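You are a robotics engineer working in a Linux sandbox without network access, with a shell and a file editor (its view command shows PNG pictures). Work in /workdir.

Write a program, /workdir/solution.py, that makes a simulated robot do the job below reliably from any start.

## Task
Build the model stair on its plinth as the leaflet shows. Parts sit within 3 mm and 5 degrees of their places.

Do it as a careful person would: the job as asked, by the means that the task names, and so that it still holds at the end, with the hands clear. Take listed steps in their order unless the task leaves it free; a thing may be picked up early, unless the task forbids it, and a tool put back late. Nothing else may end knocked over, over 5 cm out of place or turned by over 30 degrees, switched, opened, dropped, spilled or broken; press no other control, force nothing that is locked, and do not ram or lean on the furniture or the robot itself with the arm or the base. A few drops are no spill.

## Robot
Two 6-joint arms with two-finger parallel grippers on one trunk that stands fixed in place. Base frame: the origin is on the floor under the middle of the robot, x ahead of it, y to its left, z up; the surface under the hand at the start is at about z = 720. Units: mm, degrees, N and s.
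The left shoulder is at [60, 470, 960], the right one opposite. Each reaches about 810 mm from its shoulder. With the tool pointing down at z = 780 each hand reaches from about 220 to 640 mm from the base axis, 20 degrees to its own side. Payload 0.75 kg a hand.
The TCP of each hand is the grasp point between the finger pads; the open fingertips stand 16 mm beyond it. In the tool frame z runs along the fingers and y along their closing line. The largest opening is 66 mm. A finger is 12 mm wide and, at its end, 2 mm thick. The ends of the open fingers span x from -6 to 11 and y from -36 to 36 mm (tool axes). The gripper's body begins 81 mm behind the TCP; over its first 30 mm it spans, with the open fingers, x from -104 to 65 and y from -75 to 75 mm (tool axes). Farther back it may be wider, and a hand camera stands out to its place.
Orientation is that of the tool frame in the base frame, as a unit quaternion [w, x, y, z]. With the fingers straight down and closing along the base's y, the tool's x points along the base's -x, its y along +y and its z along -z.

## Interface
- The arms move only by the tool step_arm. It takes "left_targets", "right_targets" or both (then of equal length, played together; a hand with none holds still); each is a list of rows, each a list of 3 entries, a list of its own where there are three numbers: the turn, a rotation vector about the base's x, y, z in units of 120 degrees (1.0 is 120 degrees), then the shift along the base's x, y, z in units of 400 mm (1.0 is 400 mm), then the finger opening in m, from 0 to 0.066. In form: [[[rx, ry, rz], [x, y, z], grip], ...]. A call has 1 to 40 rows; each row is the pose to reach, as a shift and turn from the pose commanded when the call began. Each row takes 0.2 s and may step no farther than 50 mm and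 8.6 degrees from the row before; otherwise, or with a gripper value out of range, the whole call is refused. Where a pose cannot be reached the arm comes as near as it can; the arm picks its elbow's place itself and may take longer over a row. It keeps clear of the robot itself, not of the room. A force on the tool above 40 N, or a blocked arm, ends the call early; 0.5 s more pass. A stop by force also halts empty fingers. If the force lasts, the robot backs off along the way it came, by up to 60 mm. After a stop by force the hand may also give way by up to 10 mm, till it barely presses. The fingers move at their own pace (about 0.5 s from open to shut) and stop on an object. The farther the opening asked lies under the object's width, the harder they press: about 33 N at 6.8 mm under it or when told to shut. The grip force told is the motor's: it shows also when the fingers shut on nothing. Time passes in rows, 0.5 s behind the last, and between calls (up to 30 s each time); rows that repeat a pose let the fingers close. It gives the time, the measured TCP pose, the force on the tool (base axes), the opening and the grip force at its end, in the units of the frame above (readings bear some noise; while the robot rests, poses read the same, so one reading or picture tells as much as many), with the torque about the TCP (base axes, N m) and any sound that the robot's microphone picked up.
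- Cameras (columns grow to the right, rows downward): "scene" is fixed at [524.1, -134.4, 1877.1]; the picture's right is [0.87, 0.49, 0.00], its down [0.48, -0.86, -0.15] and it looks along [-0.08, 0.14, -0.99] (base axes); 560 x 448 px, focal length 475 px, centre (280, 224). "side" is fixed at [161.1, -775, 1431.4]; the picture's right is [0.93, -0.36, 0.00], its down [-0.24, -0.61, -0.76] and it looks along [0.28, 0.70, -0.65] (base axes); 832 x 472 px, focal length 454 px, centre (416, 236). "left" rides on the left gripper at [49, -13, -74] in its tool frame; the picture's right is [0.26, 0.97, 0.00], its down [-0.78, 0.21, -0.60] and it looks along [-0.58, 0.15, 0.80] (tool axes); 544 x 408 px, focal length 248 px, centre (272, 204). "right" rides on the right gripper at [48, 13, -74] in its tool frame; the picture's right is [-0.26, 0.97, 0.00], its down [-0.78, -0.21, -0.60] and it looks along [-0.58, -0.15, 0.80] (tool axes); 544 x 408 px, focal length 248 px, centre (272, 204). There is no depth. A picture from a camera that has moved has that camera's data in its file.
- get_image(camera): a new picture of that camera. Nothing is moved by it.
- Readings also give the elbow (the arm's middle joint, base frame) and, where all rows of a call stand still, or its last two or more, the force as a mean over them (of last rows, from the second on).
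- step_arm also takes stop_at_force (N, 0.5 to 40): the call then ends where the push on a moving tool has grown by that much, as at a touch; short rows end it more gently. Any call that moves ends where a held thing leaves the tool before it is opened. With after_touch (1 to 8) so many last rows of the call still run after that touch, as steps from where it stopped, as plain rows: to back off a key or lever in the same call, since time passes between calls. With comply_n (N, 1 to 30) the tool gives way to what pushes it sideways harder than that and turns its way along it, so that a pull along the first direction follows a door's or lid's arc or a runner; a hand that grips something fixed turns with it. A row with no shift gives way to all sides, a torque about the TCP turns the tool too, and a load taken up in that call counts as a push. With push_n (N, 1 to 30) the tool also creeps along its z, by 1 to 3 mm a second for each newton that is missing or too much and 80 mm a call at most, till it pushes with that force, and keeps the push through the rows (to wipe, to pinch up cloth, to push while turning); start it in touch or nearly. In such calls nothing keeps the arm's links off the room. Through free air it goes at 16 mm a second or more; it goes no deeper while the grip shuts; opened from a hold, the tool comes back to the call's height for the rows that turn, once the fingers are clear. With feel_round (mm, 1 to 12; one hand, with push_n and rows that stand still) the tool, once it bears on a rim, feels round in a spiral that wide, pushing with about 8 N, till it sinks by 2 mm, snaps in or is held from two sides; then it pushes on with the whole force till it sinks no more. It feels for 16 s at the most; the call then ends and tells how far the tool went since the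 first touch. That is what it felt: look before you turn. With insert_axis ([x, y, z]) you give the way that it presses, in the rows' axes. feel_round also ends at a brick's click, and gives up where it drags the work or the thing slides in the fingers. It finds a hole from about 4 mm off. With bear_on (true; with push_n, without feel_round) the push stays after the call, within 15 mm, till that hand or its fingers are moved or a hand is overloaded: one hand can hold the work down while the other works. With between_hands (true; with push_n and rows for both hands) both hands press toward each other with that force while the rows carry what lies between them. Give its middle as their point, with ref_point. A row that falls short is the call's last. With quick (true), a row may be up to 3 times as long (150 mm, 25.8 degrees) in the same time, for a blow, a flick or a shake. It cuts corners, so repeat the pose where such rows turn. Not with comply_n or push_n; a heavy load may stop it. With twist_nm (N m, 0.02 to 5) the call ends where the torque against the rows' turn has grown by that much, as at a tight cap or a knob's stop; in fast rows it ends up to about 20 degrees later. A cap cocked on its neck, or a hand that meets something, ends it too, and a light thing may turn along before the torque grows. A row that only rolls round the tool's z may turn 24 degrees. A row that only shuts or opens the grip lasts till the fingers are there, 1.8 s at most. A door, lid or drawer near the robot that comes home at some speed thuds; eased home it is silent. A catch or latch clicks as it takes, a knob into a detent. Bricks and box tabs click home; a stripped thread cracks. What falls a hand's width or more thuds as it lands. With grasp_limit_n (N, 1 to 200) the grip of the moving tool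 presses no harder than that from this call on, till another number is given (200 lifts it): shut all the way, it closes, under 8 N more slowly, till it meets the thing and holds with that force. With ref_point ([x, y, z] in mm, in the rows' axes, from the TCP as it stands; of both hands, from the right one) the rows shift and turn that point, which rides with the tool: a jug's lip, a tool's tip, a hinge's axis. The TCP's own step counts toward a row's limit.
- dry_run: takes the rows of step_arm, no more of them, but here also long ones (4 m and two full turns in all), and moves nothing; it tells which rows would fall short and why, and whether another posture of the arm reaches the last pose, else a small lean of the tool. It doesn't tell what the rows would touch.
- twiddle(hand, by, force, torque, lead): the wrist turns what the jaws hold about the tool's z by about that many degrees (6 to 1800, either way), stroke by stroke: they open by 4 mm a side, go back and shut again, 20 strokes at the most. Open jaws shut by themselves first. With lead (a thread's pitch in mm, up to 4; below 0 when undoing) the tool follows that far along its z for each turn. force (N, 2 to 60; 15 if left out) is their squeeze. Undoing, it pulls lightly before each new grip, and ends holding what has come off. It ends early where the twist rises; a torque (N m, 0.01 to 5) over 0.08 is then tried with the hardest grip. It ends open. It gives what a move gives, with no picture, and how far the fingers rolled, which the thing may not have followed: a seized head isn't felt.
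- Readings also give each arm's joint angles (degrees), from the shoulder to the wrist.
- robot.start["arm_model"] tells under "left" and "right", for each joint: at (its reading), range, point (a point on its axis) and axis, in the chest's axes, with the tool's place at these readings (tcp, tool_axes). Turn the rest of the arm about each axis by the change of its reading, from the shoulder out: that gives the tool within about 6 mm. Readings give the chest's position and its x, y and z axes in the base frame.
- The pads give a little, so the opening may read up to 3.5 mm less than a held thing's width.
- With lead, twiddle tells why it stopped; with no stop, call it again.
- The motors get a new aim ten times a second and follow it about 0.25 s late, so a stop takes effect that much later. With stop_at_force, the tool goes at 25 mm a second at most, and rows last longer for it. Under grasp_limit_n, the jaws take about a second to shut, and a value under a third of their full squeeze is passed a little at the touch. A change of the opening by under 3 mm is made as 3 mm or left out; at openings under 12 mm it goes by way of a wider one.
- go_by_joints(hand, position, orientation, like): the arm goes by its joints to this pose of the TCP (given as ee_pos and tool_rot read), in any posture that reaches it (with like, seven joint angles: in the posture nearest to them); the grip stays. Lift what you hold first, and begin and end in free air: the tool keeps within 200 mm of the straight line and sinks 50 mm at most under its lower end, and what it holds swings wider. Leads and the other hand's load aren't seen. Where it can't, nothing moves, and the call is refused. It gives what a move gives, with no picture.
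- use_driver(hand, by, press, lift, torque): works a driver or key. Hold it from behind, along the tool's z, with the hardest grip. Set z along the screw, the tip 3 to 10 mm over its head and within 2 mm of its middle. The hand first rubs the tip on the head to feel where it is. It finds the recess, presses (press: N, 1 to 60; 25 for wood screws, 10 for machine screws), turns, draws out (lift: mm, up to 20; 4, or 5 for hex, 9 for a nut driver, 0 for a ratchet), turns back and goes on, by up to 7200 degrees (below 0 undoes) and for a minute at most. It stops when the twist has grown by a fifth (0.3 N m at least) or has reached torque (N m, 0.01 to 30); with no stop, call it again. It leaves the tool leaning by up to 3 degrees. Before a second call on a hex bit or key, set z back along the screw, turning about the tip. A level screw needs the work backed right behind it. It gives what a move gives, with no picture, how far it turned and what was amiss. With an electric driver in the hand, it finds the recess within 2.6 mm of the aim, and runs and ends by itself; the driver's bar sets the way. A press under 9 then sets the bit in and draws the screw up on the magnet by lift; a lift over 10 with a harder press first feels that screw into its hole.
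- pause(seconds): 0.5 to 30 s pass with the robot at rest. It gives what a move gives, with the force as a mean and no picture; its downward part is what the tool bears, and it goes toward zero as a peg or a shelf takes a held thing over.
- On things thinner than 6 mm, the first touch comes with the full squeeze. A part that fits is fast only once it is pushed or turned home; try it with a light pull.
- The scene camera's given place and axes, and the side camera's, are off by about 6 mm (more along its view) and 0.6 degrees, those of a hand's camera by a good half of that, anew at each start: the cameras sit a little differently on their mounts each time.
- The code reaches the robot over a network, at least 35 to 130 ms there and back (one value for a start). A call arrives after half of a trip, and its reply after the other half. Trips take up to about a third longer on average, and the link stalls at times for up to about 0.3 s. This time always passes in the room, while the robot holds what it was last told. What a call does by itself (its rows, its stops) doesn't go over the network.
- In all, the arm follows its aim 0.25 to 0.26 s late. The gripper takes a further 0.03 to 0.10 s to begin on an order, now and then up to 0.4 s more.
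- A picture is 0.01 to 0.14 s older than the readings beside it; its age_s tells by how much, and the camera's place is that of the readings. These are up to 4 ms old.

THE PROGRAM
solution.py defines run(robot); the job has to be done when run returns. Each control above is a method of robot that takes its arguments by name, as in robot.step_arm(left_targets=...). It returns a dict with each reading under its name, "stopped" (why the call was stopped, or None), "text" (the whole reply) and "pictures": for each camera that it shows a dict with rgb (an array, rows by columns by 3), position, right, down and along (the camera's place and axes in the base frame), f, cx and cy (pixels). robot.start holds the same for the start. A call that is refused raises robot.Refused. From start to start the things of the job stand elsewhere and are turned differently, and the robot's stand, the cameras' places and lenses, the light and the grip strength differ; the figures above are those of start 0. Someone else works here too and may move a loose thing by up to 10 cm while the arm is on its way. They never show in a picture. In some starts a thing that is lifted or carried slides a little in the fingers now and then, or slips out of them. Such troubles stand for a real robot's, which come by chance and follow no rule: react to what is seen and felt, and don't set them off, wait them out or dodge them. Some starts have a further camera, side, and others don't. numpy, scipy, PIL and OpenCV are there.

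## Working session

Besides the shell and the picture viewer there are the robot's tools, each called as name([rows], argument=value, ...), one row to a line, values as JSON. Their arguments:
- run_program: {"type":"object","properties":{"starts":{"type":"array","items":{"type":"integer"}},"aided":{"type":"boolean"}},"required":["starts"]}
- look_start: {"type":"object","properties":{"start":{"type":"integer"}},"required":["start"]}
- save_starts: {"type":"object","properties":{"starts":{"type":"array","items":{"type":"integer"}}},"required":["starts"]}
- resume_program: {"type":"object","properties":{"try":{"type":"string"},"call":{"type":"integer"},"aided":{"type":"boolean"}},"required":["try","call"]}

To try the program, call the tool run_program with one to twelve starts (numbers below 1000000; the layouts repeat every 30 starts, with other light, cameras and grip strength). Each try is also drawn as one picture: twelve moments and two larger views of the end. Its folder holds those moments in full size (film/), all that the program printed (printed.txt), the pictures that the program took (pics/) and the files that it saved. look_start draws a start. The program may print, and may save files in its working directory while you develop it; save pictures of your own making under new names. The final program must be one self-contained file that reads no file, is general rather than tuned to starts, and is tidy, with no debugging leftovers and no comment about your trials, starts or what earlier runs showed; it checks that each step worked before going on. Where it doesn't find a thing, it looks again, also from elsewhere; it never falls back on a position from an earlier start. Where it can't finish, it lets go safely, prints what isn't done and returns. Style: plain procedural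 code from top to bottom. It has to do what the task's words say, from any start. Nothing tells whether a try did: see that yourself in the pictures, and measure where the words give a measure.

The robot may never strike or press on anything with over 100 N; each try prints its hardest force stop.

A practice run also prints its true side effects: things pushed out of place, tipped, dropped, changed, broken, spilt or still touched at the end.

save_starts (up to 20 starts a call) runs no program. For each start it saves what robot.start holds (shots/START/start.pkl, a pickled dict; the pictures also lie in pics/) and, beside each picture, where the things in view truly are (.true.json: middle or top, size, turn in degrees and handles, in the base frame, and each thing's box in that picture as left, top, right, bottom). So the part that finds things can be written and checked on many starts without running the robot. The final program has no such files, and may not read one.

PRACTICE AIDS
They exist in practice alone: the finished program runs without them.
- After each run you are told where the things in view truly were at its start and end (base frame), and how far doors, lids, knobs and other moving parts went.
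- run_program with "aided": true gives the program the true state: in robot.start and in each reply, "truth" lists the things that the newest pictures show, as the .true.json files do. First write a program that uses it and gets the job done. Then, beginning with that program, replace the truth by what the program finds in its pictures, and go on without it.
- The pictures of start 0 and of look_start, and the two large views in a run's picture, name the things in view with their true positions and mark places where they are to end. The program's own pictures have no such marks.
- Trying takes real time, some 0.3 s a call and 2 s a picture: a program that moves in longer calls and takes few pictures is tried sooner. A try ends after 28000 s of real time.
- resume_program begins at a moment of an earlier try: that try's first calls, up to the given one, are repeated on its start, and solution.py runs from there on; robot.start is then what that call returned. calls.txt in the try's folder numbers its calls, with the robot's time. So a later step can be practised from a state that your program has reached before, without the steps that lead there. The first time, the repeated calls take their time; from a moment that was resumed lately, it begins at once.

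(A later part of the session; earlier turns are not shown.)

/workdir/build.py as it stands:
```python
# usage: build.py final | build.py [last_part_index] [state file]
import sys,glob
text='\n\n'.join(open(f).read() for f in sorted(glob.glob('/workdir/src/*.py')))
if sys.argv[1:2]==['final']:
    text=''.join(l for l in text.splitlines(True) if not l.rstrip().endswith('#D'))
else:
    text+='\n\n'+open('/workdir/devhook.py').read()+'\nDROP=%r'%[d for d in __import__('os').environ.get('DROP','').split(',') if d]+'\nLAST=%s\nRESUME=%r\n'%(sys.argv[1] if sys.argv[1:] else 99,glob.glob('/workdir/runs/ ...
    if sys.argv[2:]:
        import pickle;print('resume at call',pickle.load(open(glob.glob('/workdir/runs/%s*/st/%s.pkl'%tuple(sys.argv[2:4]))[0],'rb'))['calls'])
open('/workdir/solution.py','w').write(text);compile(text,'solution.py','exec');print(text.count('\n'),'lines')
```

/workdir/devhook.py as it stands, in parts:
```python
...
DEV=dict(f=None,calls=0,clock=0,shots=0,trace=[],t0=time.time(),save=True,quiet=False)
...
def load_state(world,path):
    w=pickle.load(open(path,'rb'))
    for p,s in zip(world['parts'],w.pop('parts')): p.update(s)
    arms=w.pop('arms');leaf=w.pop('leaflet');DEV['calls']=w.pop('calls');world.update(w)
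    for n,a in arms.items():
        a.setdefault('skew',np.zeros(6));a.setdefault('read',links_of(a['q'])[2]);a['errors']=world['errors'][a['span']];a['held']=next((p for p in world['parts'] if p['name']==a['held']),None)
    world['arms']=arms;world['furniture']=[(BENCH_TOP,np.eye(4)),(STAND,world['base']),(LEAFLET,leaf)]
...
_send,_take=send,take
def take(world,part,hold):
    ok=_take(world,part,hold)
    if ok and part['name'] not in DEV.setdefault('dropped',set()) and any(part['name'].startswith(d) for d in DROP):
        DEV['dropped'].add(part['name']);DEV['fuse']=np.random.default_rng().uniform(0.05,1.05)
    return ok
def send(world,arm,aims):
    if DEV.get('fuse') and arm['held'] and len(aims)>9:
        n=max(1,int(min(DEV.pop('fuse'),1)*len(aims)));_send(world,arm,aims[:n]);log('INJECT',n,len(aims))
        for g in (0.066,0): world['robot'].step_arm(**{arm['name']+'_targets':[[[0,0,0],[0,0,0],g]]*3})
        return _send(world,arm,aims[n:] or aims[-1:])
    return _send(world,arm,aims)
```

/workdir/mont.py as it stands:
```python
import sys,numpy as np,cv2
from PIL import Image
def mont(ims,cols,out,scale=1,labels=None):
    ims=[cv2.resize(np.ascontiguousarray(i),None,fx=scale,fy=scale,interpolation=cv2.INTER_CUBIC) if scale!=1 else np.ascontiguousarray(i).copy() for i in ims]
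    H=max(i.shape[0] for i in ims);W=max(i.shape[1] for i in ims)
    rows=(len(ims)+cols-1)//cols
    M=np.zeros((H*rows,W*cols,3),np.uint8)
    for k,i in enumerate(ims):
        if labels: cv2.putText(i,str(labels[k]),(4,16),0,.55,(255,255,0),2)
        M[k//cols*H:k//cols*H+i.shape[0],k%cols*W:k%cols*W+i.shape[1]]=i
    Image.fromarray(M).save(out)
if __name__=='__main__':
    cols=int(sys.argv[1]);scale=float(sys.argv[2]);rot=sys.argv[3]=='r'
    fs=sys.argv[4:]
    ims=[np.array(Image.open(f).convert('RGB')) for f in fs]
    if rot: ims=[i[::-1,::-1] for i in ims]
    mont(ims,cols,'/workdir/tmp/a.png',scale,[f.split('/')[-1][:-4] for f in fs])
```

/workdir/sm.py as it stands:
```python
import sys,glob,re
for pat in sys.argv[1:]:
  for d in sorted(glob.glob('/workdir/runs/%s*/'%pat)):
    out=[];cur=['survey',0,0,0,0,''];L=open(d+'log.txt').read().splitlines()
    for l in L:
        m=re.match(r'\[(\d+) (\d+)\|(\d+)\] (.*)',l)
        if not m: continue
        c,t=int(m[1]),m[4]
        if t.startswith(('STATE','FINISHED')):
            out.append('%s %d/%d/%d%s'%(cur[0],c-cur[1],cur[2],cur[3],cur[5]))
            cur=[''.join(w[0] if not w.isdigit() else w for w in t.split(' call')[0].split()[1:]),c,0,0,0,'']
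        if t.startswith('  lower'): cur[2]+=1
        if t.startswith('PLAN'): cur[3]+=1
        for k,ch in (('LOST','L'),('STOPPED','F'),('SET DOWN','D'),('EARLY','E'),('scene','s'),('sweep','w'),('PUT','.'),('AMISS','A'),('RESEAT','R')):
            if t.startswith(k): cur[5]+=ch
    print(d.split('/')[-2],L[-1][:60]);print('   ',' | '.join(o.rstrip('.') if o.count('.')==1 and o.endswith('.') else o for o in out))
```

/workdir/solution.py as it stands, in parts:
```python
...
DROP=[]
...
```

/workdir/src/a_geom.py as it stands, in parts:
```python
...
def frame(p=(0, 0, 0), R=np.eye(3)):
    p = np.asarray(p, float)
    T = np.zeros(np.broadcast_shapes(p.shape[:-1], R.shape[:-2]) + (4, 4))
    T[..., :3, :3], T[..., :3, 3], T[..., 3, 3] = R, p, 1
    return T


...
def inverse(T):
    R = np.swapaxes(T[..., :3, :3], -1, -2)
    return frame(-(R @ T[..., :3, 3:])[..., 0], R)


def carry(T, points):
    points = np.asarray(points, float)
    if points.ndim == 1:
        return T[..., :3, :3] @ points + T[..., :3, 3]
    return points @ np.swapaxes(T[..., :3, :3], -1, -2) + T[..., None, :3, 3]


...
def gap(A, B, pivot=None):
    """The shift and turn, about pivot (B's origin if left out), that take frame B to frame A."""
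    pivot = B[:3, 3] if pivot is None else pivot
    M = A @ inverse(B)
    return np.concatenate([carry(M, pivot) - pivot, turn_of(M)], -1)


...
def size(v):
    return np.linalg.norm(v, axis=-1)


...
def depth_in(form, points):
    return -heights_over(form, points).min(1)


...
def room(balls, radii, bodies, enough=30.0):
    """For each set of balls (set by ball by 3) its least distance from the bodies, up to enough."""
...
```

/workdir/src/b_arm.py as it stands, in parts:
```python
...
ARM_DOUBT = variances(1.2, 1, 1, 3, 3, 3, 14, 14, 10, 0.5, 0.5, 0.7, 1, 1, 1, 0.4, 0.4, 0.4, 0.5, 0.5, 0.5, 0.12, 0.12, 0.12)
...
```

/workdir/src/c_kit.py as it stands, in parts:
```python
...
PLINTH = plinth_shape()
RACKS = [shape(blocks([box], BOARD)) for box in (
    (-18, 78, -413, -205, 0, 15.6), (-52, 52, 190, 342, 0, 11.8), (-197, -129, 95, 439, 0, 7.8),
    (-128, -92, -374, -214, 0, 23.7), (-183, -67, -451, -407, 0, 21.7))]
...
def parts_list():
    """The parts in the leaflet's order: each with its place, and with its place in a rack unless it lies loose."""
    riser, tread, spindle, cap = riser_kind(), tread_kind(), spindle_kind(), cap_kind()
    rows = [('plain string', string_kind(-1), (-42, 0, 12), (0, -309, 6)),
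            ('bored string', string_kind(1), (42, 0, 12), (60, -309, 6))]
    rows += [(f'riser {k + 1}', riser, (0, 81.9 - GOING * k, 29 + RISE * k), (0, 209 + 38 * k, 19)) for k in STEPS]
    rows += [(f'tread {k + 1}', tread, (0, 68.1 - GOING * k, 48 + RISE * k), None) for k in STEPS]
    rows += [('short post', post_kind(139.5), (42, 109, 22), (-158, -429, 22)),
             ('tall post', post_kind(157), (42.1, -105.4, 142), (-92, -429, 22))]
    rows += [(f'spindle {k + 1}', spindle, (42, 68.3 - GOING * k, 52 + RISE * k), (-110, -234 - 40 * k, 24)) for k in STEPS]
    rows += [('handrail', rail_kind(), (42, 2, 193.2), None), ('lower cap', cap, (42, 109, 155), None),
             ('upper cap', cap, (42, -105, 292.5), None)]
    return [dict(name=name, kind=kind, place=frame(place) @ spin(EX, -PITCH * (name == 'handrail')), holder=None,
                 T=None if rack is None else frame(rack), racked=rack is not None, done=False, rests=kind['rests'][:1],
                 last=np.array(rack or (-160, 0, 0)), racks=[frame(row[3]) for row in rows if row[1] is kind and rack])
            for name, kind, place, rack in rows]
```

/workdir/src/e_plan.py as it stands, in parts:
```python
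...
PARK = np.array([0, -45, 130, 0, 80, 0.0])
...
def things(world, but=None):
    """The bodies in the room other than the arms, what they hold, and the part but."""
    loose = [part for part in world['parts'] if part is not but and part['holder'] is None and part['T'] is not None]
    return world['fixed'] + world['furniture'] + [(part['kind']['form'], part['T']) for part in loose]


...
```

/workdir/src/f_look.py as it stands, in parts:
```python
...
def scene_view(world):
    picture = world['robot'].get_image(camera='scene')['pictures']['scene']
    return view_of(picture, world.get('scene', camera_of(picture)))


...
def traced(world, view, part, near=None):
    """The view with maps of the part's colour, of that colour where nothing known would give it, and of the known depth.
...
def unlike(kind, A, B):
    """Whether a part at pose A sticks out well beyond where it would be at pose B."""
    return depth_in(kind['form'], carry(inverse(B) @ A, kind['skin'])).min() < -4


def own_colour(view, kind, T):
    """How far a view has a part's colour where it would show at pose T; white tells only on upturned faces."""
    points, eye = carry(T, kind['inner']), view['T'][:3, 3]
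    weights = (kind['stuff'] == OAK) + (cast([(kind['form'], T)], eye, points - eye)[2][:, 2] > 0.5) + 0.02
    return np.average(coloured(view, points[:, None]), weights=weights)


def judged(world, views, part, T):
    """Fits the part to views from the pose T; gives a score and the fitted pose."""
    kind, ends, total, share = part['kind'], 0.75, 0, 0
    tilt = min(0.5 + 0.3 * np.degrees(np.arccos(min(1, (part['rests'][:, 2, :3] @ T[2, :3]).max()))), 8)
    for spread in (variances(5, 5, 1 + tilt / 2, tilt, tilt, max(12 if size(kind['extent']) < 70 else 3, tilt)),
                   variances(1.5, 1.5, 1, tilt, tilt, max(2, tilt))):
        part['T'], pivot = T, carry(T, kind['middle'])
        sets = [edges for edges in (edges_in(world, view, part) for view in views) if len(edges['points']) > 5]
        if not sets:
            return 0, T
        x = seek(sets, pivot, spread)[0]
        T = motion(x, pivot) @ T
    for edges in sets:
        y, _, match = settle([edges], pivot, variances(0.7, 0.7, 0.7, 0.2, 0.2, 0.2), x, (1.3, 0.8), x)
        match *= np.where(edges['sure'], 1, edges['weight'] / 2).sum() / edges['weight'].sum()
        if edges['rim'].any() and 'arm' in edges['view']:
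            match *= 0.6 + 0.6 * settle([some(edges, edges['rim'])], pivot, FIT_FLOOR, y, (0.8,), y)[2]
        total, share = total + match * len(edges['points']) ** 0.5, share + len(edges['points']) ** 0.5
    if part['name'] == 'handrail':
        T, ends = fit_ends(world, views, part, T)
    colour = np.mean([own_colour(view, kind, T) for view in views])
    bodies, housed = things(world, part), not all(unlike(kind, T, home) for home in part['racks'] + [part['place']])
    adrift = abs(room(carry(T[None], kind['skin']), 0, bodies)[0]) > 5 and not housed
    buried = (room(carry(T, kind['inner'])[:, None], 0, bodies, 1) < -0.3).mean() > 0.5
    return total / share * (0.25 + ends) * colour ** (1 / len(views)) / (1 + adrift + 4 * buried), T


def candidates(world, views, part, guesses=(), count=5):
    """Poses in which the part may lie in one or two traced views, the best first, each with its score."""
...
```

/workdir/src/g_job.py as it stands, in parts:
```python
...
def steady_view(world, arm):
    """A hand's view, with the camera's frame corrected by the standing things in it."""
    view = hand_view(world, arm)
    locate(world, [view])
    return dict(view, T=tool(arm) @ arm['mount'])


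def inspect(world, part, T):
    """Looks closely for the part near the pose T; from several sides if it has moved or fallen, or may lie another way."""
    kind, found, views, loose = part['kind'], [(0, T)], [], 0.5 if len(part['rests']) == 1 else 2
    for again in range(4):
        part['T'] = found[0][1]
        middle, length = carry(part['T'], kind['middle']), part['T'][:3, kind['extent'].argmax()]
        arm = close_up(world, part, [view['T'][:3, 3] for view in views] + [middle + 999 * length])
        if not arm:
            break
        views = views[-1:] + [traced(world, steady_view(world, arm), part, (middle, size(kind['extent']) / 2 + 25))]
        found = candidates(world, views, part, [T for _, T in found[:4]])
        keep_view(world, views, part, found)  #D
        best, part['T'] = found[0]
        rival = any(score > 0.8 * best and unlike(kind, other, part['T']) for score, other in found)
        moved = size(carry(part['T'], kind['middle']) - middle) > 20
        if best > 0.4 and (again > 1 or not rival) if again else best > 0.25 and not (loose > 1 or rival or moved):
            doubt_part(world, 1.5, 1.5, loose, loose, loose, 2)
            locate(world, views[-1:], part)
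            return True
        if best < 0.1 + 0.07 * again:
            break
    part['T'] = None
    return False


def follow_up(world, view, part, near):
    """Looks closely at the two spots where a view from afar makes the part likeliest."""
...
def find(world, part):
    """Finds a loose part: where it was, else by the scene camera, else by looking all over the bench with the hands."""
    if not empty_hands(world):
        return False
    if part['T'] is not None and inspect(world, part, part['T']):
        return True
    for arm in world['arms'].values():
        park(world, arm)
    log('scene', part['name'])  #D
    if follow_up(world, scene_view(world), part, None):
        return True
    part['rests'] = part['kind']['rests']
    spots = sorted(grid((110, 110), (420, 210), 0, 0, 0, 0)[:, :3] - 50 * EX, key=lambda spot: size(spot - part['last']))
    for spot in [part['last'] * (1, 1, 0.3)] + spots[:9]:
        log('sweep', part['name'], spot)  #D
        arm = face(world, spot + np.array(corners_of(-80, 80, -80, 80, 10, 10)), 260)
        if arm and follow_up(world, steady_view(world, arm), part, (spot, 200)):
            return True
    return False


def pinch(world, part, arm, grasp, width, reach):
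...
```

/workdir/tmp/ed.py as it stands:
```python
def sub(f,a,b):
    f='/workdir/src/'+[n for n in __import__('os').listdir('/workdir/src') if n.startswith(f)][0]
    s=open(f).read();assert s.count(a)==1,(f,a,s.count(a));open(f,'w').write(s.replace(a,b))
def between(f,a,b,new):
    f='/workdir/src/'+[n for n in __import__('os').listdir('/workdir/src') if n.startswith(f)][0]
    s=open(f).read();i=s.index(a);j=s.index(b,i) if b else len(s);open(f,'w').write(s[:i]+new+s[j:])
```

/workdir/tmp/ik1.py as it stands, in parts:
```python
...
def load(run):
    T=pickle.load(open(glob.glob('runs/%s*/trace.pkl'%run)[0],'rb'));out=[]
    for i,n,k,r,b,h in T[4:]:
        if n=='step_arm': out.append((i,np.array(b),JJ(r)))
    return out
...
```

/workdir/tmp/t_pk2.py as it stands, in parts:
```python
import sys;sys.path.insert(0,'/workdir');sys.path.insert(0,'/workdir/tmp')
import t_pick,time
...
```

```bash
cd /workdir; cat dev.py; ls tmp/*.py; cat runs/047_start125/pics/058_right.json; ls runs/048_start125/st; ls runs/047_start125/pics/*.png | xargs -n1 basename | tr '\n' ' '
```

```text
import sys,pickle,glob,time
sys.path.insert(0,'/workdir')
from mont import mont
RESUME=None;LAST=99;DROP=[]
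for _f in sorted(glob.glob('/workdir/src/*.py'))+['/workdir/devhook.py']: exec(compile(open(_f).read(),_f,'exec'),globals())
DEV['save']=False
def load_shot(run,n):
    d=pickle.load(open(glob.glob('/workdir/runs/%s*/dbg/%d.pkl'%(run,n))[0],'rb'))
    v=view_of(dict(rgb=cv2.imdecode(d['png'],1),f=d['f'],cx=d['centre'][0]+.5,cy=d['centre'][1]+.5),d['T'])
    d['view']=v;d['edges']={k:(x.astype(float) if x.dtype==np.float32 else x) for k,x in d['edges'].items()};d['edges']['view']=v
    return d
def world_at(run,d,tag=None):
    """world as at a shot (arms at their believed tool poses)"""
    world=dict(parts=parts_list(),fixed=[(f,np.eye(4)) for f in [PLINTH]+RACKS])
    load_state(world,sorted(glob.glob('/workdir/runs/%s*/st/%s.pkl'%(run,tag or '*')))[0])
    P=d['poses']
    for n,a in world['arms'].items():
        a['width']=P[n][1];a['q']=joints_for(a,P[n][0]);a['held']=None
    for p in world['parts']:
        p['T']=None
        if p['name'] in P:
            T,p['done'],p['holder']=P[p['name']]
            p['T']=T if not p['holder'] else inverse(P[p['holder']][0])@T
            if p['holder']: world['arms'][p['holder']]['held']=p
    return world
tmp/atstat.py
tmp/aud.py
tmp/aud2.py
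tmp/ba3.py
tmp/bp.py
tmp/crop.py
tmp/crop2.py
tmp/e.py
tmp/e3.py
tmp/e4.py
tmp/e5.py
tmp/e6.py
tmp/e7.py
tmp/e8.py
tmp/e9.py
tmp/ed.py
tmp/exp1.py
tmp/exp2.py
tmp/exp3.py
tmp/exp4.py
tmp/exp5.py
tmp/exp6.py
tmp/exp7.py
tmp/fg.py
tmp/fg2.py
tmp/final_a.py
tmp/fine.py
tmp/fitsag.py
tmp/ik1.py
tmp/ik2.py
tmp/j1.py
tmp/j2.py
tmp/j3.py
tmp/j4.py
tmp/j5.py
tmp/lag.py
tmp/lay.py
tmp/leaf.py
tmp/lean.py
tmp/mont2.py
tmp/off.py
tmp/offstat.py
tmp/own.py
tmp/paper.py
tmp/per.py
tmp/per2.py
tmp/pl.py
tmp/pl2.py
tmp/posts.py
tmp/putstat.py
tmp/q1.py
tmp/r1.py
tmp/seq.py
tmp/stir.py
tmp/surv.py
tmp/surv2.py
tmp/surv3.py
tmp/surv4.py
tmp/t.py
tmp/t2.py
tmp/t3.py
tmp/t4.py
tmp/t_c.py
tmp/t_c2.py
tmp/t_c3.py
tmp/t_c4.py
tmp/t_c5.py
tmp/t_c6.py
tmp/t_cap.py
tmp/t_end.py
tmp/t_fall.py
tmp/t_pick.py
tmp/t_pick2.py
tmp/t_pk.py
tmp/t_pk2.py
tmp/t_place.py
tmp/t_rail.py
tmp/t_rail2.py
tmp/t_rail3.py
tmp/t_rail4.py
tmp/t_rail5.py
tmp/t_rake.py
tmp/t_rest.py
tmp/t_route.py
tmp/t_v.py
tmp/top.py
tmp/tr.py
tmp/tri.py
tmp/unused.py
tmp/unw.py
{"position": [337.3, -455.9, 945.2], "right": [-0.2233, 0.9726, 0.0644], "down": [0.4842, 0.0534, 0.8733], "along": [0.846, 0.2262, -0.4829], "f": 248.2, "cx": 272.0, "cy": 204.0, "age_s": 0.042}bored_string.pkl
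plain_string.pkl
000_left.png 000_right.png 000_scene.png 000_side.png 006_scene.png 007_scene.png 010_left.png 014_left.png 018_left.png 021_left.png 025_right.png 028_right.png 032_right.png 035_right.png 040_right.png 043_right.png 054_scene.png 058_right.png 061_right.png 064_right.png 067_right.png 069_right.png 072_right.png 076_right.png 079_right.png 081_right.png 084_right.png 086_right.png 089_right.png 092_right.png 095_right.png 097_right.png 100_right.png 103_right.png 105_right.png 108_right.png 111_right.png 113_right.png 116_right.png 118_right.png 122_right.png 126_right.png 128_scene.png 130_right.png 132_right.png 135_right.png 137_right.png 139_right.png 141_right.png 144_right.png 146_right.png 149_right.png 151_right.png 153_right.png 156_right.png 158_right.png 160_right.png 163_right.png 165_right.png 169_right.png 171_right.png 173_right.png 175_right.png 179_right.png 181_right.png 183_right.png 186_right.png 188_right.png 191_right.png 194_right.png 197_right.png 200_right.png 202_right.png 204_right.png 207_scene.png 209_right.png 211_right.png 213_right.png 216_right.png 218_right.png 220_right.png 222_right.png 225_right.png 227_right.png 229_right.png 232_right.png 235_right.png 237_right.png 239_right.png 241_right.png 243_right.png 245_right.png 247_right.png 250_right.png 252_right.png 254_right.png 256_right.png 258_right.png 261_right.png 263_right.png 265_right.png 267_right.png 269_right.png 272_right.png 275_right.png 277_right.png 279_right.png 281_right.png 283_right.png 286_right.png 288_right.png 290_right.png 292_right.png 
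```

```bash
cd /workdir; cat > tmp/t_125.py <<'EOF'
import sys; sys.path.insert(0,'/workdir')
exec(open('/workdir/dev.py').read())
import json
DEV['quiet']=True
class Fake:
    def __init__(s,run): s.run=run; s.n=None
    def get_image(s,camera):
        f='/workdir/runs/%s/pics/%03d_%s'%(s.run,s.n,camera)
        p=json.load(open(f+'.json'));p['rgb']=np.array(Image.open(f+'.png').convert('RGB'))
        return dict(pictures={camera:p})
world=dict(parts=parts_list(),fixed=[(f,np.eye(4)) for f in [PLINTH]+RACKS])
load_state(world,'/workdir/runs/048_start125/st/plain_string.pkl')
world['robot']=R=Fake('047_start125');arm=world['arms']['right'];arm['width']=66
part=world['parts'][0];part.update(T=None,racked=False,rests=part['kind']['rests'])
home=part['racks'][0];kind=part['kind']
def show(found):
    for s,T in found[:4]: print('   %.2f'%s,gap(T,home,carry(home,kind['middle'])).round(1))
R.n=54;arm['q']=PARK
found=candidates(world,[traced(world,scene_view(world),part,None)],part,count=3);show(found)
views=[]
for n in map(int,sys.argv[1:]):
    R.n=n;part['T']=found[0][1];middle=carry(part['T'],kind['middle'])
    world['doubt'][42:48,42:48]=ARM_DOUBT[18:,18:]
    views=views[-1:]+[traced(world,steady_view(world,arm),part,(middle,size(kind['extent'])/2+25))]
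    found=candidates(world,views,part,[T for _,T in found[:4]]);print(n);show(found)
    T=found[0][1]
    print('  colour',[round(own_colour(v,kind,T),2) for v in views],'room',room(carry(T[None],kind['skin']),0,things(world,part)),'unlike',unlike(kind,T,home))
EOF
OMP_NUM_THREADS=1 python3 tmp/t_125.py 58 61 64 67 69 72 76
```

```text
   0.51 [-1.6  2.7  9.6  0.2 -0.5 -0.8]
   0.25 [ 2.6 -0.   0.2  0.3 -0.2 -1.4]
   0.07 [  -3.9 -142.5  -45.6    3.7 -113.8   14.9]
   0.07 [  14.2 -167.     3.7    7.     0.1  -19.1]
58
   0.11 [160.5 -49.1 -63.6  15.4  89.  -15.3]
   0.11 [ 0.1  2.4  4.4  2.7 -0.3 -0.3]
   0.11 [-1.3  2.2  6.8  2.7 -1.1  0.6]
   0.10 [  92.  -110.     7.3   -7.1    9.  -108.9]
  colour [np.float64(0.38)] room [-3.29] unlike True
61
   0.23 [-0.6  2.6  5.1  3.3  0.2 -0. ]
   0.22 [-0.6  2.6  5.1  3.4  0.3 -0.1]
   0.22 [-0.6  2.6  5.1  3.4  0.3 -0.1]
   0.07 [  89.8 -107.9    5.3   -8.4    9.  -108.8]
  colour [np.float64(0.38), np.float64(0.78)] room [-7.7] unlike True
64
   0.20 [-0.5  2.7  5.3  3.4  0.3 -0.1]
   0.20 [-0.5  2.7  5.3  3.4  0.3 -0.1]
   0.20 [-0.5  2.7  5.3  3.4  0.3 -0.1]
   0.20 [-0.5  2.7  5.3  3.3  0.3 -0.1]
  colour [np.float64(0.73), np.float64(0.31)] room [-7.78] unlike True
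67
   0.20 [-0.5  2.7  5.2  3.4  0.2 -0.1]
   0.20 [-0.5  2.7  5.2  3.4  0.2 -0.1]
   0.20 [-0.5  2.7  5.2  3.4  0.2 -0.2]
   0.20 [-0.5  2.7  5.2  3.4  0.2 -0.1]
  colour [np.float64(0.31), np.float64(0.71)] room [-7.75] unlike True
69
   0.26 [-0.4  2.9  5.4  3.2  0.2  0. ]
   0.26 [-0.4  2.9  5.4  3.3  0.2 -0. ]
   0.26 [-0.4  2.9  5.4  3.3  0.2 -0. ]
   0.26 [-0.4  2.9  5.4  3.3  0.2 -0. ]
  colour [np.float64(0.72), np.float64(0.74)] room [-7.66] unlike True
72
   0.23 [-0.7  2.7  5.2  3.3  0.1 -0.1]
   0.23 [-0.6  2.7  5.3  3.4  0.1 -0.1]
   0.23 [-0.7  2.7  5.3  3.4  0.1 -0.1]
   0.23 [-0.6  2.7  5.3  3.4  0.1 -0.1]
  colour [np.float64(0.74), np.float64(0.42)] room [-7.78] unlike True
76
   0.24 [-0.7  3.1  8.1  1.4 -0.6  0.3]
   0.21 [-0.3  2.5  5.3  3.4  0.   0.1]
   0.21 [-0.3  2.5  5.3  3.4  0.   0.1]
   0.21 [-0.3  2.5  5.3  3.4  0.   0.1]
  colour [np.float64(0.42), np.float64(0.63)] room [-3.68] unlike True
```

```bash
cd /workdir; python3 - <<'EOF'
import sys; sys.path.insert(0,'/workdir/tmp')
from ed import *
between('f',"    bodies, housed = things(world, part), not all(","    return total / share",
"""    bodies, skin, homes = things(world, part), carry(T, kind['skin']), part['racks'] + [part['place']]
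    housed = np.any([depth_in(kind['form'], carry(inverse(home), skin)) > -4 for home in homes], 0)
    adrift = not housed.all() and (room(skin[None], 0, bodies)[0] > 5 or room(skin[None, ~housed], 0, bodies)[0] < -5)
    buried = (room(carry(T, kind['inner'])[:, None], 0, bodies, 1) < -0.3).mean() > 0.5
""")
sub('c',"""                 last=np.array(rack or (-160, 0, 0)), racks=[frame(row[3]) for row in rows if row[1] is kind and rack])
""","""                 last=np.array(rack or (-160, 0, 0)), convincing=0.4,
                 racks=[frame(slot) for *_, slot in rows if rack and slot and slot[2] == rack[2]])
""")
sub('g',"""        if best > 0.4 and (again > 1 or not rival) if again else best > 0.25 and not (loose > 1 or rival or moved):
""","""        if best > part['convincing'] and (again > 1 or not rival) if again else best > 0.25 and not (loose > 1 or rival or moved):
""")
sub('g',"""        if arm and follow_up(world, steady_view(world, arm), part, (spot, 200)):
            return True
    return False
""","""        if arm and follow_up(world, steady_view(world, arm), part, (spot, 200)):
            return True
    part['convincing'] *= 0.75
    return False
""")
EOF
sed -i "s/    for p,s in zip(world\['parts'\],w.pop('parts')): p.update(s)/    for p,s in zip(world['parts'],w.pop('parts')): p.update(s,racks=p['racks'])/" devhook.py
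OMP_NUM_THREADS=1 python3 tmp/t_125.py 58 61 64 67 69 72 76 | grep -v colour; sed -n 78,102p src/g_job.py
```

```text
   0.51 [-1.6  2.7  9.6  0.2 -0.5 -0.8]
   0.25 [ 2.6 -0.   0.2  0.3 -0.2 -1.4]
   0.07 [  -3.9 -142.5  -45.6    3.7 -113.8   14.9]
   0.06 [  14.5 -167.5    3.7    6.6   -0.2  -18.8]
58
   0.23 [-0.2  2.5  4.6  2.9 -0.2 -0.2]
   0.22 [-1.3  2.2  6.7  2.8 -1.1  0.5]
   0.13 [141.9 -43.7 -57.4   7.2 109.7 -20.1]
   0.08 [  75.4 -105.7    9.8    0.4   -0.5   70.2]
61
   0.45 [-0.6  2.6  5.1  3.3  0.2 -0. ]
   0.45 [-0.6  2.6  5.1  3.4  0.3 -0.1]
   0.45 [-0.6  2.6  5.1  3.4  0.3 -0.1]
   0.11 [  5.9   5.5  26.8 -12.   33.7 -12.5]
64
   0.41 [-0.5  2.7  5.3  3.4  0.3 -0.1]
   0.41 [-0.5  2.7  5.3  3.4  0.3 -0.1]
   0.41 [-0.5  2.7  5.3  3.4  0.3 -0.1]
   0.41 [-0.5  2.7  5.3  3.3  0.3 -0.1]
67
   0.40 [-0.4  2.7  5.2  3.4  0.2 -0.1]
   0.40 [-0.4  2.7  5.2  3.4  0.2 -0.1]
   0.40 [-0.5  2.7  5.2  3.4  0.2 -0.1]
   0.40 [-0.4  2.7  5.2  3.4  0.2 -0.1]
69
   0.52 [-0.4  2.9  5.4  3.2  0.2  0. ]
   0.51 [-0.4  2.9  5.4  3.3  0.2 -0. ]
   0.51 [-0.4  2.9  5.4  3.3  0.2 -0. ]
   0.51 [-0.4  2.9  5.4  3.3  0.2 -0. ]
72
   0.47 [-0.7  2.7  5.2  3.3  0.1 -0.1]
   0.46 [-0.6  2.7  5.3  3.4  0.1 -0.1]
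   0.46 [-0.6  2.7  5.3  3.4  0.1 -0.1]
   0.46 [-0.6  2.7  5.3  3.4  0.1 -0.1]
76
   0.42 [-0.3  2.5  5.3  3.4  0.   0.1]
   0.42 [-0.3  2.5  5.3  3.4  0.   0.1]
   0.42 [-0.3  2.5  5.3  3.4  0.   0.1]
   0.42 [-0.3  2.5  5.3  3.4  0.   0.1]


def inspect(world, part, T):
    """Looks closely for the part near the pose T; from several sides if it has moved or fallen, or may lie another way."""
    kind, found, views, loose = part['kind'], [(0, T)], [], 0.5 if len(part['rests']) == 1 else 2
    for again in range(4):
        part['T'] = found[0][1]
        middle, length = carry(part['T'], kind['middle']), part['T'][:3, kind['extent'].argmax()]
        arm = close_up(world, part, [view['T'][:3, 3] for view in views] + [middle + 999 * length])
        if not arm:
            break
        views = views[-1:] + [traced(world, steady_view(world, arm), part, (middle, size(kind['extent']) / 2 + 25))]
        found = candidates(world, views, part, [T for _, T in found[:4]])
        keep_view(world, views, part, found)  #D
        best, part['T'] = found[0]
        rival = any(score > 0.8 * best and unlike(kind, other, part['T']) for score, other in found)
        moved = size(carry(part['T'], kind['middle']) - middle) > 20
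        if best > part['convincing'] and (again > 1 or not rival) if again else best > 0.25 and not (loose > 1 or rival or moved):
            doubt_part(world, 1.5, 1.5, loose, loose, loose, 2)
            locate(world, views[-1:], part)
            return True
        if best < 0.1 + 0.07 * again:
            break
    part['T'] = None
    return False
```

```bash
cd /workdir; python3 - <<'EOF'
import sys; sys.path.insert(0,'/workdir/tmp')
from ed import *
sub('g',"""        if best > part['convincing'] and (again > 1 or not rival) if again else best > 0.25 and not (loose > 1 or rival or moved):
""","""        as_expected = best > 0.25 and not (loose > 1 or rival or moved)
        if best > part['convincing'] and (again > 1 or not rival) if again else as_expected:
""")
s=open('/workdir/devhook.py').read()
s=s.replace("""def take(world,part,hold):
    ok=_take(world,part,hold)
""","""def take(world,part,hold):
    if 'LIFT' in DROP and not part['holder'] and part['name'] not in DEV.setdefault('dropped',set()) and any(part['name'].startswith(d) for d in DROP):
        DEV['lift']=part['name']
    ok=_take(world,part,hold);DEV.pop('lift',0)
    if 'LIFT' in DROP: return ok
""")
s=s.replace("""def send(world,arm,aims):
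    if DEV.get('fuse') and arm['held'] and len(aims)>9:
""","""def send(world,arm,aims):
    if DEV.get('lift') and arm['held']:
        DEV['dropped'].add(DEV.pop('lift'));DEV['fuse']=np.random.default_rng().uniform(0.3,1.0)
    if DEV.get('fuse') and arm['held'] and (len(aims)>9 or 'LIFT' in DROP):
""")
open('/workdir/devhook.py','w').write(s)
EOF
DROP="LIFT,plain,bored,riser,tread 1,tread 3,short,tall,spindle,handrail,lower,upper" python3 build.py; cat r.sh
```

```text
2190 lines
#!/bin/bash
# r.sh RUN from to : recovery log
sed -n "/STATE $2/,/STATE ${3:-xx}/p" /workdir/runs/$1*/log.txt | grep -E "${P:-INJECT|LOST|inspect|afar|PLAN|PUT|GIVEN|SET DOWN|AMISS|RESEAT|STOP|closed 0|in hand}" | sed 's/array//g; s/  */ /g; s/^\[\([0-9]*\) [0-9|]*\]/\1/; s/\. / /g; s/\.\]/]/g; s/\.,/,/g; s/\[ /[/g; s/ F \[.*//' | sed -E "${T:-s/TRUE.*//}" | cut -c1-${W:-150}
```

run_program(starts=[144,148,125,123])

```text
start 144: the program ran to its end; ended at 3850 s after 1767 calls; force stops 0; side effects: none; picture: runs/049_start144/film.png
truly, at the start (base frame, mm): plain string middle [465.0, -210.0, 790.0], turned -90.0 degrees; bored string middle [525.0, -210.0, 790.0], turned -90.0 degrees; riser middle [465.0, 422.0, 739.0], turned -90.0 degrees; tread middle [303.0, 491.0, 732.0], turned -99.0 degrees; spindle middle [355.0, -135.0, 786.0], turned -90.0 degrees; riser middle [465.0, 384.0, 739.0], turned -90.0 degrees; tread middle [302.0, 408.0, 732.0], turned -90.0 degrees; spindle middle [355.0, -175.0, 786.0], turned -90.0 degrees; riser middle [465.0, 346.0, 739.0], turned -90.0 degrees; tread middle [302.0, 326.0, 732.0], turned -91.0 degrees; spindle middle [355.0, -215.0, 786.0], turned -90.0 degrees; riser middle [465.0, 308.0, 739.0],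 turned -90.0 degrees; tread middle [303.0, 246.0, 732.0], turned -97.0 degrees; spindle middle [355.0, -255.0, 786.0], turned -90.0 degrees; handrail middle [608.0, 30.0, 728.0], turned 81.0 degrees; short newel post middle [307.0, -330.0, 804.0], turned -90.0 degrees
truly, at the end (base frame, mm): plain string middle [423.0, 99.0, 796.0], turned -90.0 degrees; bored string middle [507.0, 99.0, 796.0], turned -90.0 degrees; riser middle [465.0, 49.0, 839.0], turned -90.0 degrees; tread middle [465.0, 167.0, 768.0], turned -89.0 degrees; spindle middle [507.0, 167.0, 814.0], turned 132.0 degrees; riser middle [465.0, 92.0, 809.0], turned -90.0 degrees; tread middle [465.0, 79.0, 828.0], turned -89.0 degrees; spindle middle [539.0, 115.0, 777.0], turned -82.0 degrees; riser middle [465.0, 137.0, 779.0], turned -90.0 degrees; tread middle [465.0, 35.0, 858.0], turned -90.0 degrees; spindle middle [507.0, 79.0, 874.0], turned 33.0 degrees; riser middle [465.0, 181.0, 749.0], turned -90.0 degrees; tread middle [465.0, 123.0, 798.0], turned -90.0 degrees; spindle middle [507.0, 35.0, 904.0], turned -12.0 degrees; handrail middle [507.0, 101.0, 923.0], turned -90.0 degrees; short newel post middle [507.0, 208.0, 804.0], turned -90.0 degrees
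The stair is built.

start 148: the program ran to its end; ended at 7015 s after 2609 calls; force stops 6, the hardest at 43 N; side effects: none; picture: runs/049_start148/film.png
truly, at the start (base frame, mm): plain string middle [465.0, -360.0, 790.0], turned -90.0 degrees; bored string middle [525.0, -360.0, 790.0], turned -90.0 degrees; riser middle [465.0, 272.0, 739.0], turned -90.0 degrees; tread middle [296.0, 342.0, 732.0], turned -90.0 degrees; spindle middle [355.0, -285.0, 786.0], turned -90.0 degrees; riser middle [465.0, 234.0, 739.0], turned -90.0 degrees; tread middle [305.0, 254.0, 732.0], turned -93.0 degrees; spindle middle [355.0, -325.0, 786.0], turned -90.0 degrees; riser middle [465.0, 196.0, 739.0], turned -90.0 degrees; tread middle [305.0, 172.0, 732.0], turned -83.0 degrees; spindle middle [355.0, -365.0, 786.0], turned -90.0 degrees; riser middle [465.0, 158.0, 739.0], turned -90.0 degrees; tread middle [302.0, 91.0, 732.0], turned -90.0 degrees; spindle middle [355.0, -405.0, 786.0], turned -90.0 degrees; handrail middle [359.0, -112.0, 728.0], turned -85.0 degrees; short newel post middle [307.0, -480.0, 804.0], turned -90.0 degrees
truly, at the end (base frame, mm): plain string middle [423.0, -51.0, 796.0], turned -90.0 degrees; bored string middle [507.0, -51.0, 796.0], turned -90.0 degrees; riser middle [465.0, -101.0, 839.0], turned -90.0 degrees; tread middle [465.0, -114.0, 858.0], turned -90.0 degrees; spindle middle [559.0, 21.0, 747.0], turned -175.0 degrees; riser middle [465.0, -57.0, 809.0], turned 90.0 degrees; tread middle [465.0, -26.0, 798.0], turned -89.0 degrees; spindle middle [513.0, 18.0, 816.0], turned 146.0 degrees; riser middle [465.0, -13.0, 779.0], turned -90.0 degrees; tread middle [480.0, -53.0, 836.0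], turned -88.0 degrees; spindle middle [355.0, -365.0, 786.0], turned -147.0 degrees; riser middle [465.0, 32.0, 749.0], turned -90.0 degrees; tread middle [480.0, -55.0, 828.0], turned -88.0 degrees; spindle middle [578.0, -188.0, 726.0], turned -22.0 degrees; handrail middle [507.0, -49.0, 923.0], turned -90.0 degrees; short newel post middle [507.0, 58.0, 804.0], turned 90.0 degrees
Not done: bored string, riser 3, lower cap, upper cap

start 125: the program ran to its end; ended at 3242 s after 1394 calls; force stops 1, the hardest at 40 N; side effects: none; picture: runs/049_start125/film.png
truly, at the start (base frame, mm): plain string middle [465.0, -410.0, 790.0], turned -90.0 degrees; bored string middle [525.0, -410.0, 790.0], turned -90.0 degrees; riser middle [465.0, 222.0, 739.0], turned -90.0 degrees; tread middle [299.0, 290.0, 732.0], turned -93.0 degrees; spindle middle [355.0, -335.0, 786.0], turned -90.0 degrees; riser middle [465.0, 184.0, 739.0], turned -90.0 degrees; tread middle [292.0, 198.0, 732.0], turned -95.0 degrees; spindle middle [355.0, -375.0, 786.0], turned -90.0 degrees; riser middle [465.0, 146.0, 739.0], turned -90.0 degrees; tread middle [289.0, 121.0, 732.0], turned -90.0 degrees; spindle middle [355.0, -415.0, 786.0], turned -90.0 degrees; riser middle [465.0, 108.0, 739.0], turned -90.0 degrees; tread middle [307.0, 52.0, 732.0], turned -91.0 degrees; spindle middle [355.0, -455.0, 786.0], turned -90.0 degrees; handrail middle [312.0, -189.0, 728.0], turned -91.0 degrees; short newel post middle [307.0, -530.0, 804.0], turned -90.0 degrees
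truly, at the end (base frame, mm): plain string middle [423.0, -101.0, 796.0], turned -90.0 degrees; bored string middle [507.0, -101.0, 796.0], turned -90.0 degrees; riser middle [465.0, -151.0, 839.0], turned 90.0 degrees; tread middle [465.0, -33.0, 768.0], turned -90.0 degrees; spindle middle [507.0, -33.0, 814.0], turned 93.0 degrees; riser middle [465.0, -107.0, 809.0], turned 90.0 degrees; tread middle [465.0, -165.0, 858.0], turned -91.0 degrees; spindle middle [355.0, -375.0, 786.0], turned -59.0 degrees; riser middle [465.0, -63.0, 779.0], turned -91.0 degrees; tread middle [466.0, -121.0, 828.0], turned -90.0 degrees; spindle middle [507.0, -121.0, 874.0], turned -9.0 degrees; riser middle [465.0, -19.0, 749.0], turned -90.0 degrees; tread middle [466.0, -77.0, 798.0], turned -90.0 degrees; spindle middle [507.0, -165.0, 904.0], turned 51.0 degrees; handrail middle [507.0, -99.0, 923.0], turned -90.0 degrees; short newel post middle [507.0, 8.0, 804.0], turned -90.0 degrees
The stair is built.

start 123: the program ran to its end; ended at 3911 s after 1723 calls; force stops 4, the hardest at 52 N; side effects: none; picture: runs/049_start123/film.png
truly, at the start (base frame, mm): plain string middle [615.0, -310.0, 790.0], turned -90.0 degrees; bored string middle [675.0, -310.0, 790.0], turned -90.0 degrees; riser middle [615.0, 322.0, 739.0], turned -90.0 degrees; tread middle [454.0, 394.0, 732.0], turned -85.0 degrees; spindle middle [505.0, -235.0, 786.0], turned -90.0 degrees; riser middle [615.0, 284.0, 739.0], turned -90.0 degrees; tread middle [448.0, 302.0, 732.0], turned -86.0 degrees; spindle middle [505.0, -275.0, 786.0], turned -90.0 degrees; riser middle [615.0, 246.0, 739.0], turned -90.0 degrees; tread middle [439.0, 216.0, 732.0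], turned -93.0 degrees; spindle middle [505.0, -315.0, 786.0], turned -90.0 degrees; riser middle [615.0, 208.0, 739.0], turned -90.0 degrees; tread middle [467.0, 137.0, 732.0], turned -90.0 degrees; spindle middle [505.0, -355.0, 786.0], turned -90.0 degrees; handrail middle [528.0, -53.0, 728.0], turned -89.0 degrees; short newel post middle [457.0, -430.0, 804.0], turned -90.0 degrees
truly, at the end (base frame, mm): plain string middle [573.0, -1.0, 796.0], turned -90.0 degrees; bored string middle [657.0, -1.0, 796.0], turned -90.0 degrees; riser middle [615.0, -51.0, 839.0], turned 90.0 degrees; tread middle [616.0, -21.0, 828.0], turned -90.0 degrees; spindle middle [657.0, 67.0, 814.0], turned 38.0 degrees; riser middle [615.0, -7.0, 809.0], turned 90.0 degrees; tread middle [616.0, 67.0, 768.0], turned -90.0 degrees; spindle middle [657.0, 23.0, 844.0], turned 12.0 degrees; riser middle [615.0, 37.0, 779.0], turned -90.0 degrees; tread middle [615.0, -64.0, 858.0], turned -91.0 degrees; spindle middle [505.0, -315.0, 786.0], turned -101.0 degrees; riser middle [615.0, 81.0, 749.0], turned -90.0 degrees; tread middle [616.0, 24.0, 798.0], turned -91.0 degrees; spindle middle [505.0, -355.0, 786.0], turned -78.0 degrees; handrail middle [657.0, -2.0, 923.0], turned -90.0 degrees; short newel post middle [657.0, 108.0, 804.0], turned 90.0 degrees
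The stair is built.
```

```bash
cd /workdir; python3 sm.py 049; grep -H -E "GIVEN|STOPPED" runs/049*/log.txt | cut -c1-220
```

```text
049_start123 [1723 3911|2285] FINISHED []
    survey 26/0/0 | ps 36/2/2 | bs 69/2/4 | r1 65/4/3Ls | r2 59/6/2 | r3 79/3/4Ls | r4 86/5/4Ls | t1 94/2/5Ls | t2 84/15/2 | t3 70/1/4Ls | t4 58/3/3 | sp 69/3/3 | tp 84/4/5 | s1 61/3/3 | s2 127/7/8D | s3 100/0/2LFswwwwwwwwwwswwwwwwwwFww | s4 112/0/1swwFwFwwwwwwwswFwFwwwFwwwww | h 160/11/7LsD | lc 97/4/4Ls | uc 187/16/4Ls
049_start125 [1394 3242|2047] FINISHED []
    survey 27/0/0 | ps 54/2/3Ls | bs 49/4/2 | r1 95/10/3Ls | r2 58/3/3Ls | r3 81/5/4Ls | r4 85/4/4Ls | t1 82/4/4Ls | t2 54/1/3 | t3 67/5/3 | t4 58/4/3 | sp 38/2/2 | tp 38/3/2 | s1 64/6/2 | s2 113/0/2LFswwwwwwwwwwswwwwwwwwww | s3 64/4/3.. | s4 155/5/9AD..D. | h 84/11/3Ls | lc 57/1/3Ls | uc 71/1/4LsF
049_start144 [1767 3850|2508] FINISHED []
    survey 25/0/0 | ps 114/12/3 | bs 70/2/4Ls | r1 65/6/3Ls | r2 62/5/3Ls | r3 64/5/3Ls | r4 64/5/3Ls | t1 54/2/3Ls | t2 72/4/4 | t3 68/1/4Ls | t4 35/1/2 | sp 57/2/3 | tp 251/24/7LsD | s1 163/13/5...A...R.s.A.. | s2 182/8/2...swwwwwwwwwwswwwwwwwwww | s3 187/7/4LFswwwwwwwwwwswwwww.A...R. | s4 42/4/2 | h 93/6/4Ls | lc 40/1/2 | uc 59/1/3Ls
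049_start148 [2609 7015|4521] FINISHED ['bored string', 'riser 3', 'lower
    survey 24/0/0 | ps 37/2/2 | bs 41/2/2 | r1 62/5/3Ls | r2 48/5/2 | r3 80/5/4Ls | r4 86/4/4Ls | t1 79/3/4Ls | t2 56/3/3 | t3 74/1/4Ls | t4 53/2/3 | sp 57/3/3 | tp 85/3/7FD | s1 53/0/2AD...RRR | t1 241/0/14FFFDDDD | s1 116/1/3...A...RRR | t2 80/2/4 | s2 35/0/2AD... | s1 209/6/8s...swwwwwwwwwwswwwwFD.. | s2 27/0/3swww | s3 106/0/1Lswwwwwwwwwwswwwwwwwwww | s4 191/8/2...A...A...R.A...R...R...R.. | t4 210/17/4sLFs.A...R...R...R...A... | t3 416/17/15LFs......A...R..Ds......A...LFsswwwwwFwwwww | s4 21/0/3sww | h 122/14/2.A..A...A...A...R.
runs/049_start123/log.txt:[1084 2308|1355] STOPPED right stopped in row 6 (right hand): the held thing left the tool; the commanded pose is now the measured one [-0.4, 0.9, -0.5] 0.0
runs/049_start123/log.txt:[1160 2533|1464] STOPPED right stopped in row 17 (right hand): the force on the tool passed its limit at 52 N (the readings are from after the stop); the commanded pose is now the measured one [
runs/049_start123/log.txt:[1167 2562|1475] GIVEN UP spindle 3
runs/049_start123/log.txt:[1199 2646|1512] STOPPED right stopped in row 11 (right hand): the arm was blocked (hand on something outside); the commanded pose is now the measured one [-1.8, -2.6, 2.9] 65.6
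runs/049_start123/log.txt:[1210 2682|1526] STOPPED right stopped in row 14 (right hand): the force on the tool passed its limit at 43 N (the readings are from after the stop); the commanded pose is now the measured one [
runs/049_start123/log.txt:[1233 2744|1554] STOPPED right stopped in row 11 (right hand): the force on the tool passed its limit at 44 N (the readings are from after the stop); the commanded pose is now the measured one [
runs/049_start123/log.txt:[1247 2809|1586] STOPPED right stopped in row 24 (right hand): the arm was blocked (hand on something outside); the commanded pose is now the measured one [-11.5, -8.0, 1.0] 65.9
runs/049_start123/log.txt:[1267 2876|1618] STOPPED right stopped in row 12 (right hand): the force on the tool passed its limit at 41 N (the readings are from after the stop); the commanded pose is now the measured one [
runs/049_start123/log.txt:[1279 2905|1632] GIVEN UP spindle 4
runs/049_start125/log.txt:[867 1828|1185] STOPPED right stopped in row 8 (right hand): the held thing left the tool; the commanded pose is now the measured one [-3.0, -1.9, -0.6] 0.0
runs/049_start125/log.txt:[963 2196|1384] GIVEN UP spindle 2
runs/049_start125/log.txt:[1354 3140|1979] STOPPED right stopped in row 5 (right hand): the force on the tool passed its limit at 40 N (the readings are from after the stop); the commanded pose is now the measured one [-
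runs/049_start144/log.txt:[1346 2805|1916] GIVEN UP spindle 2
runs/049_start144/log.txt:[1360 2832|1929] STOPPED right stopped in row 5 (right hand): the held thing left the tool; the commanded pose is now the measured one [-0.6, -3.2, -0.9] 0.0
runs/049_start148/log.txt:[714 1548|1035] STOPPED right stopped in row 13 (right hand): the force on the tool passed its limit at 40 N (the readings are from after the stop); the commanded pose is now the measured one [1
runs/049_start148/log.txt:[851 1920|1277] STOPPED left stopped in row 3 (left hand): the force on the tool passed its limit at 40 N (the readings are from after the stop); the commanded pose is now the measured one [-0.2
runs/049_start148/log.txt:[854 1925|1280] STOPPED left stopped in row 6 (left hand): the force on the tool passed its limit at 40 N (the readings are from after the stop); the commanded pose is now the measured one [-2.5
runs/049_start148/log.txt:[884 2075|1403] STOPPED left stopped in row 7 (left hand): the force on the tool passed its limit at 43 N (the readings are from after the stop); the commanded pose is now the measured one [0.0,
runs/049_start148/log.txt:[1070 2624|1725] GIVEN UP tread 1
runs/049_start148/log.txt:[1445 3642|2244] STOPPED left stopped in row 8 (left hand): the force on the tool passed its limit at 40 N (the readings are from after the stop); the commanded pose is now the measured one [0.4
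runs/049_start148/log.txt:[1543 3942|2443] GIVEN UP spindle 2
runs/049_start148/log.txt:[1649 4299|2626] GIVEN UP spindle 3
runs/049_start148/log.txt:[1863 4789|2897] STOPPED right stopped in row 5 (right hand): the held thing left the tool; the commanded pose is now the measured one [0.7, 1.1, 1.2] 0.0
runs/049_start148/log.txt:[2062 5167|3135] STOPPED right stopped in row 13 (right hand): the held thing left the tool; the commanded pose is now the measured one [1.8, 4.5, -0.9] 0.0
runs/049_start148/log.txt:[2354 5835|3556] STOPPED right stopped in row 10 (right hand): the held thing left the tool; the commanded pose is now the measured one [0.3, 1.1, 0.4] 0.0
runs/049_start148/log.txt:[2428 6390|4077] STOPPED right stopped in row 6 (right hand): the force on the tool passed its limit at 40 N (the readings are from after the stop); the commanded pose is now the measured one [3
runs/049_start148/log.txt:[2466 6640|4274] GIVEN UP tread 3
runs/049_start148/log.txt:[2487 6751|4370] GIVEN UP spindle 4
```

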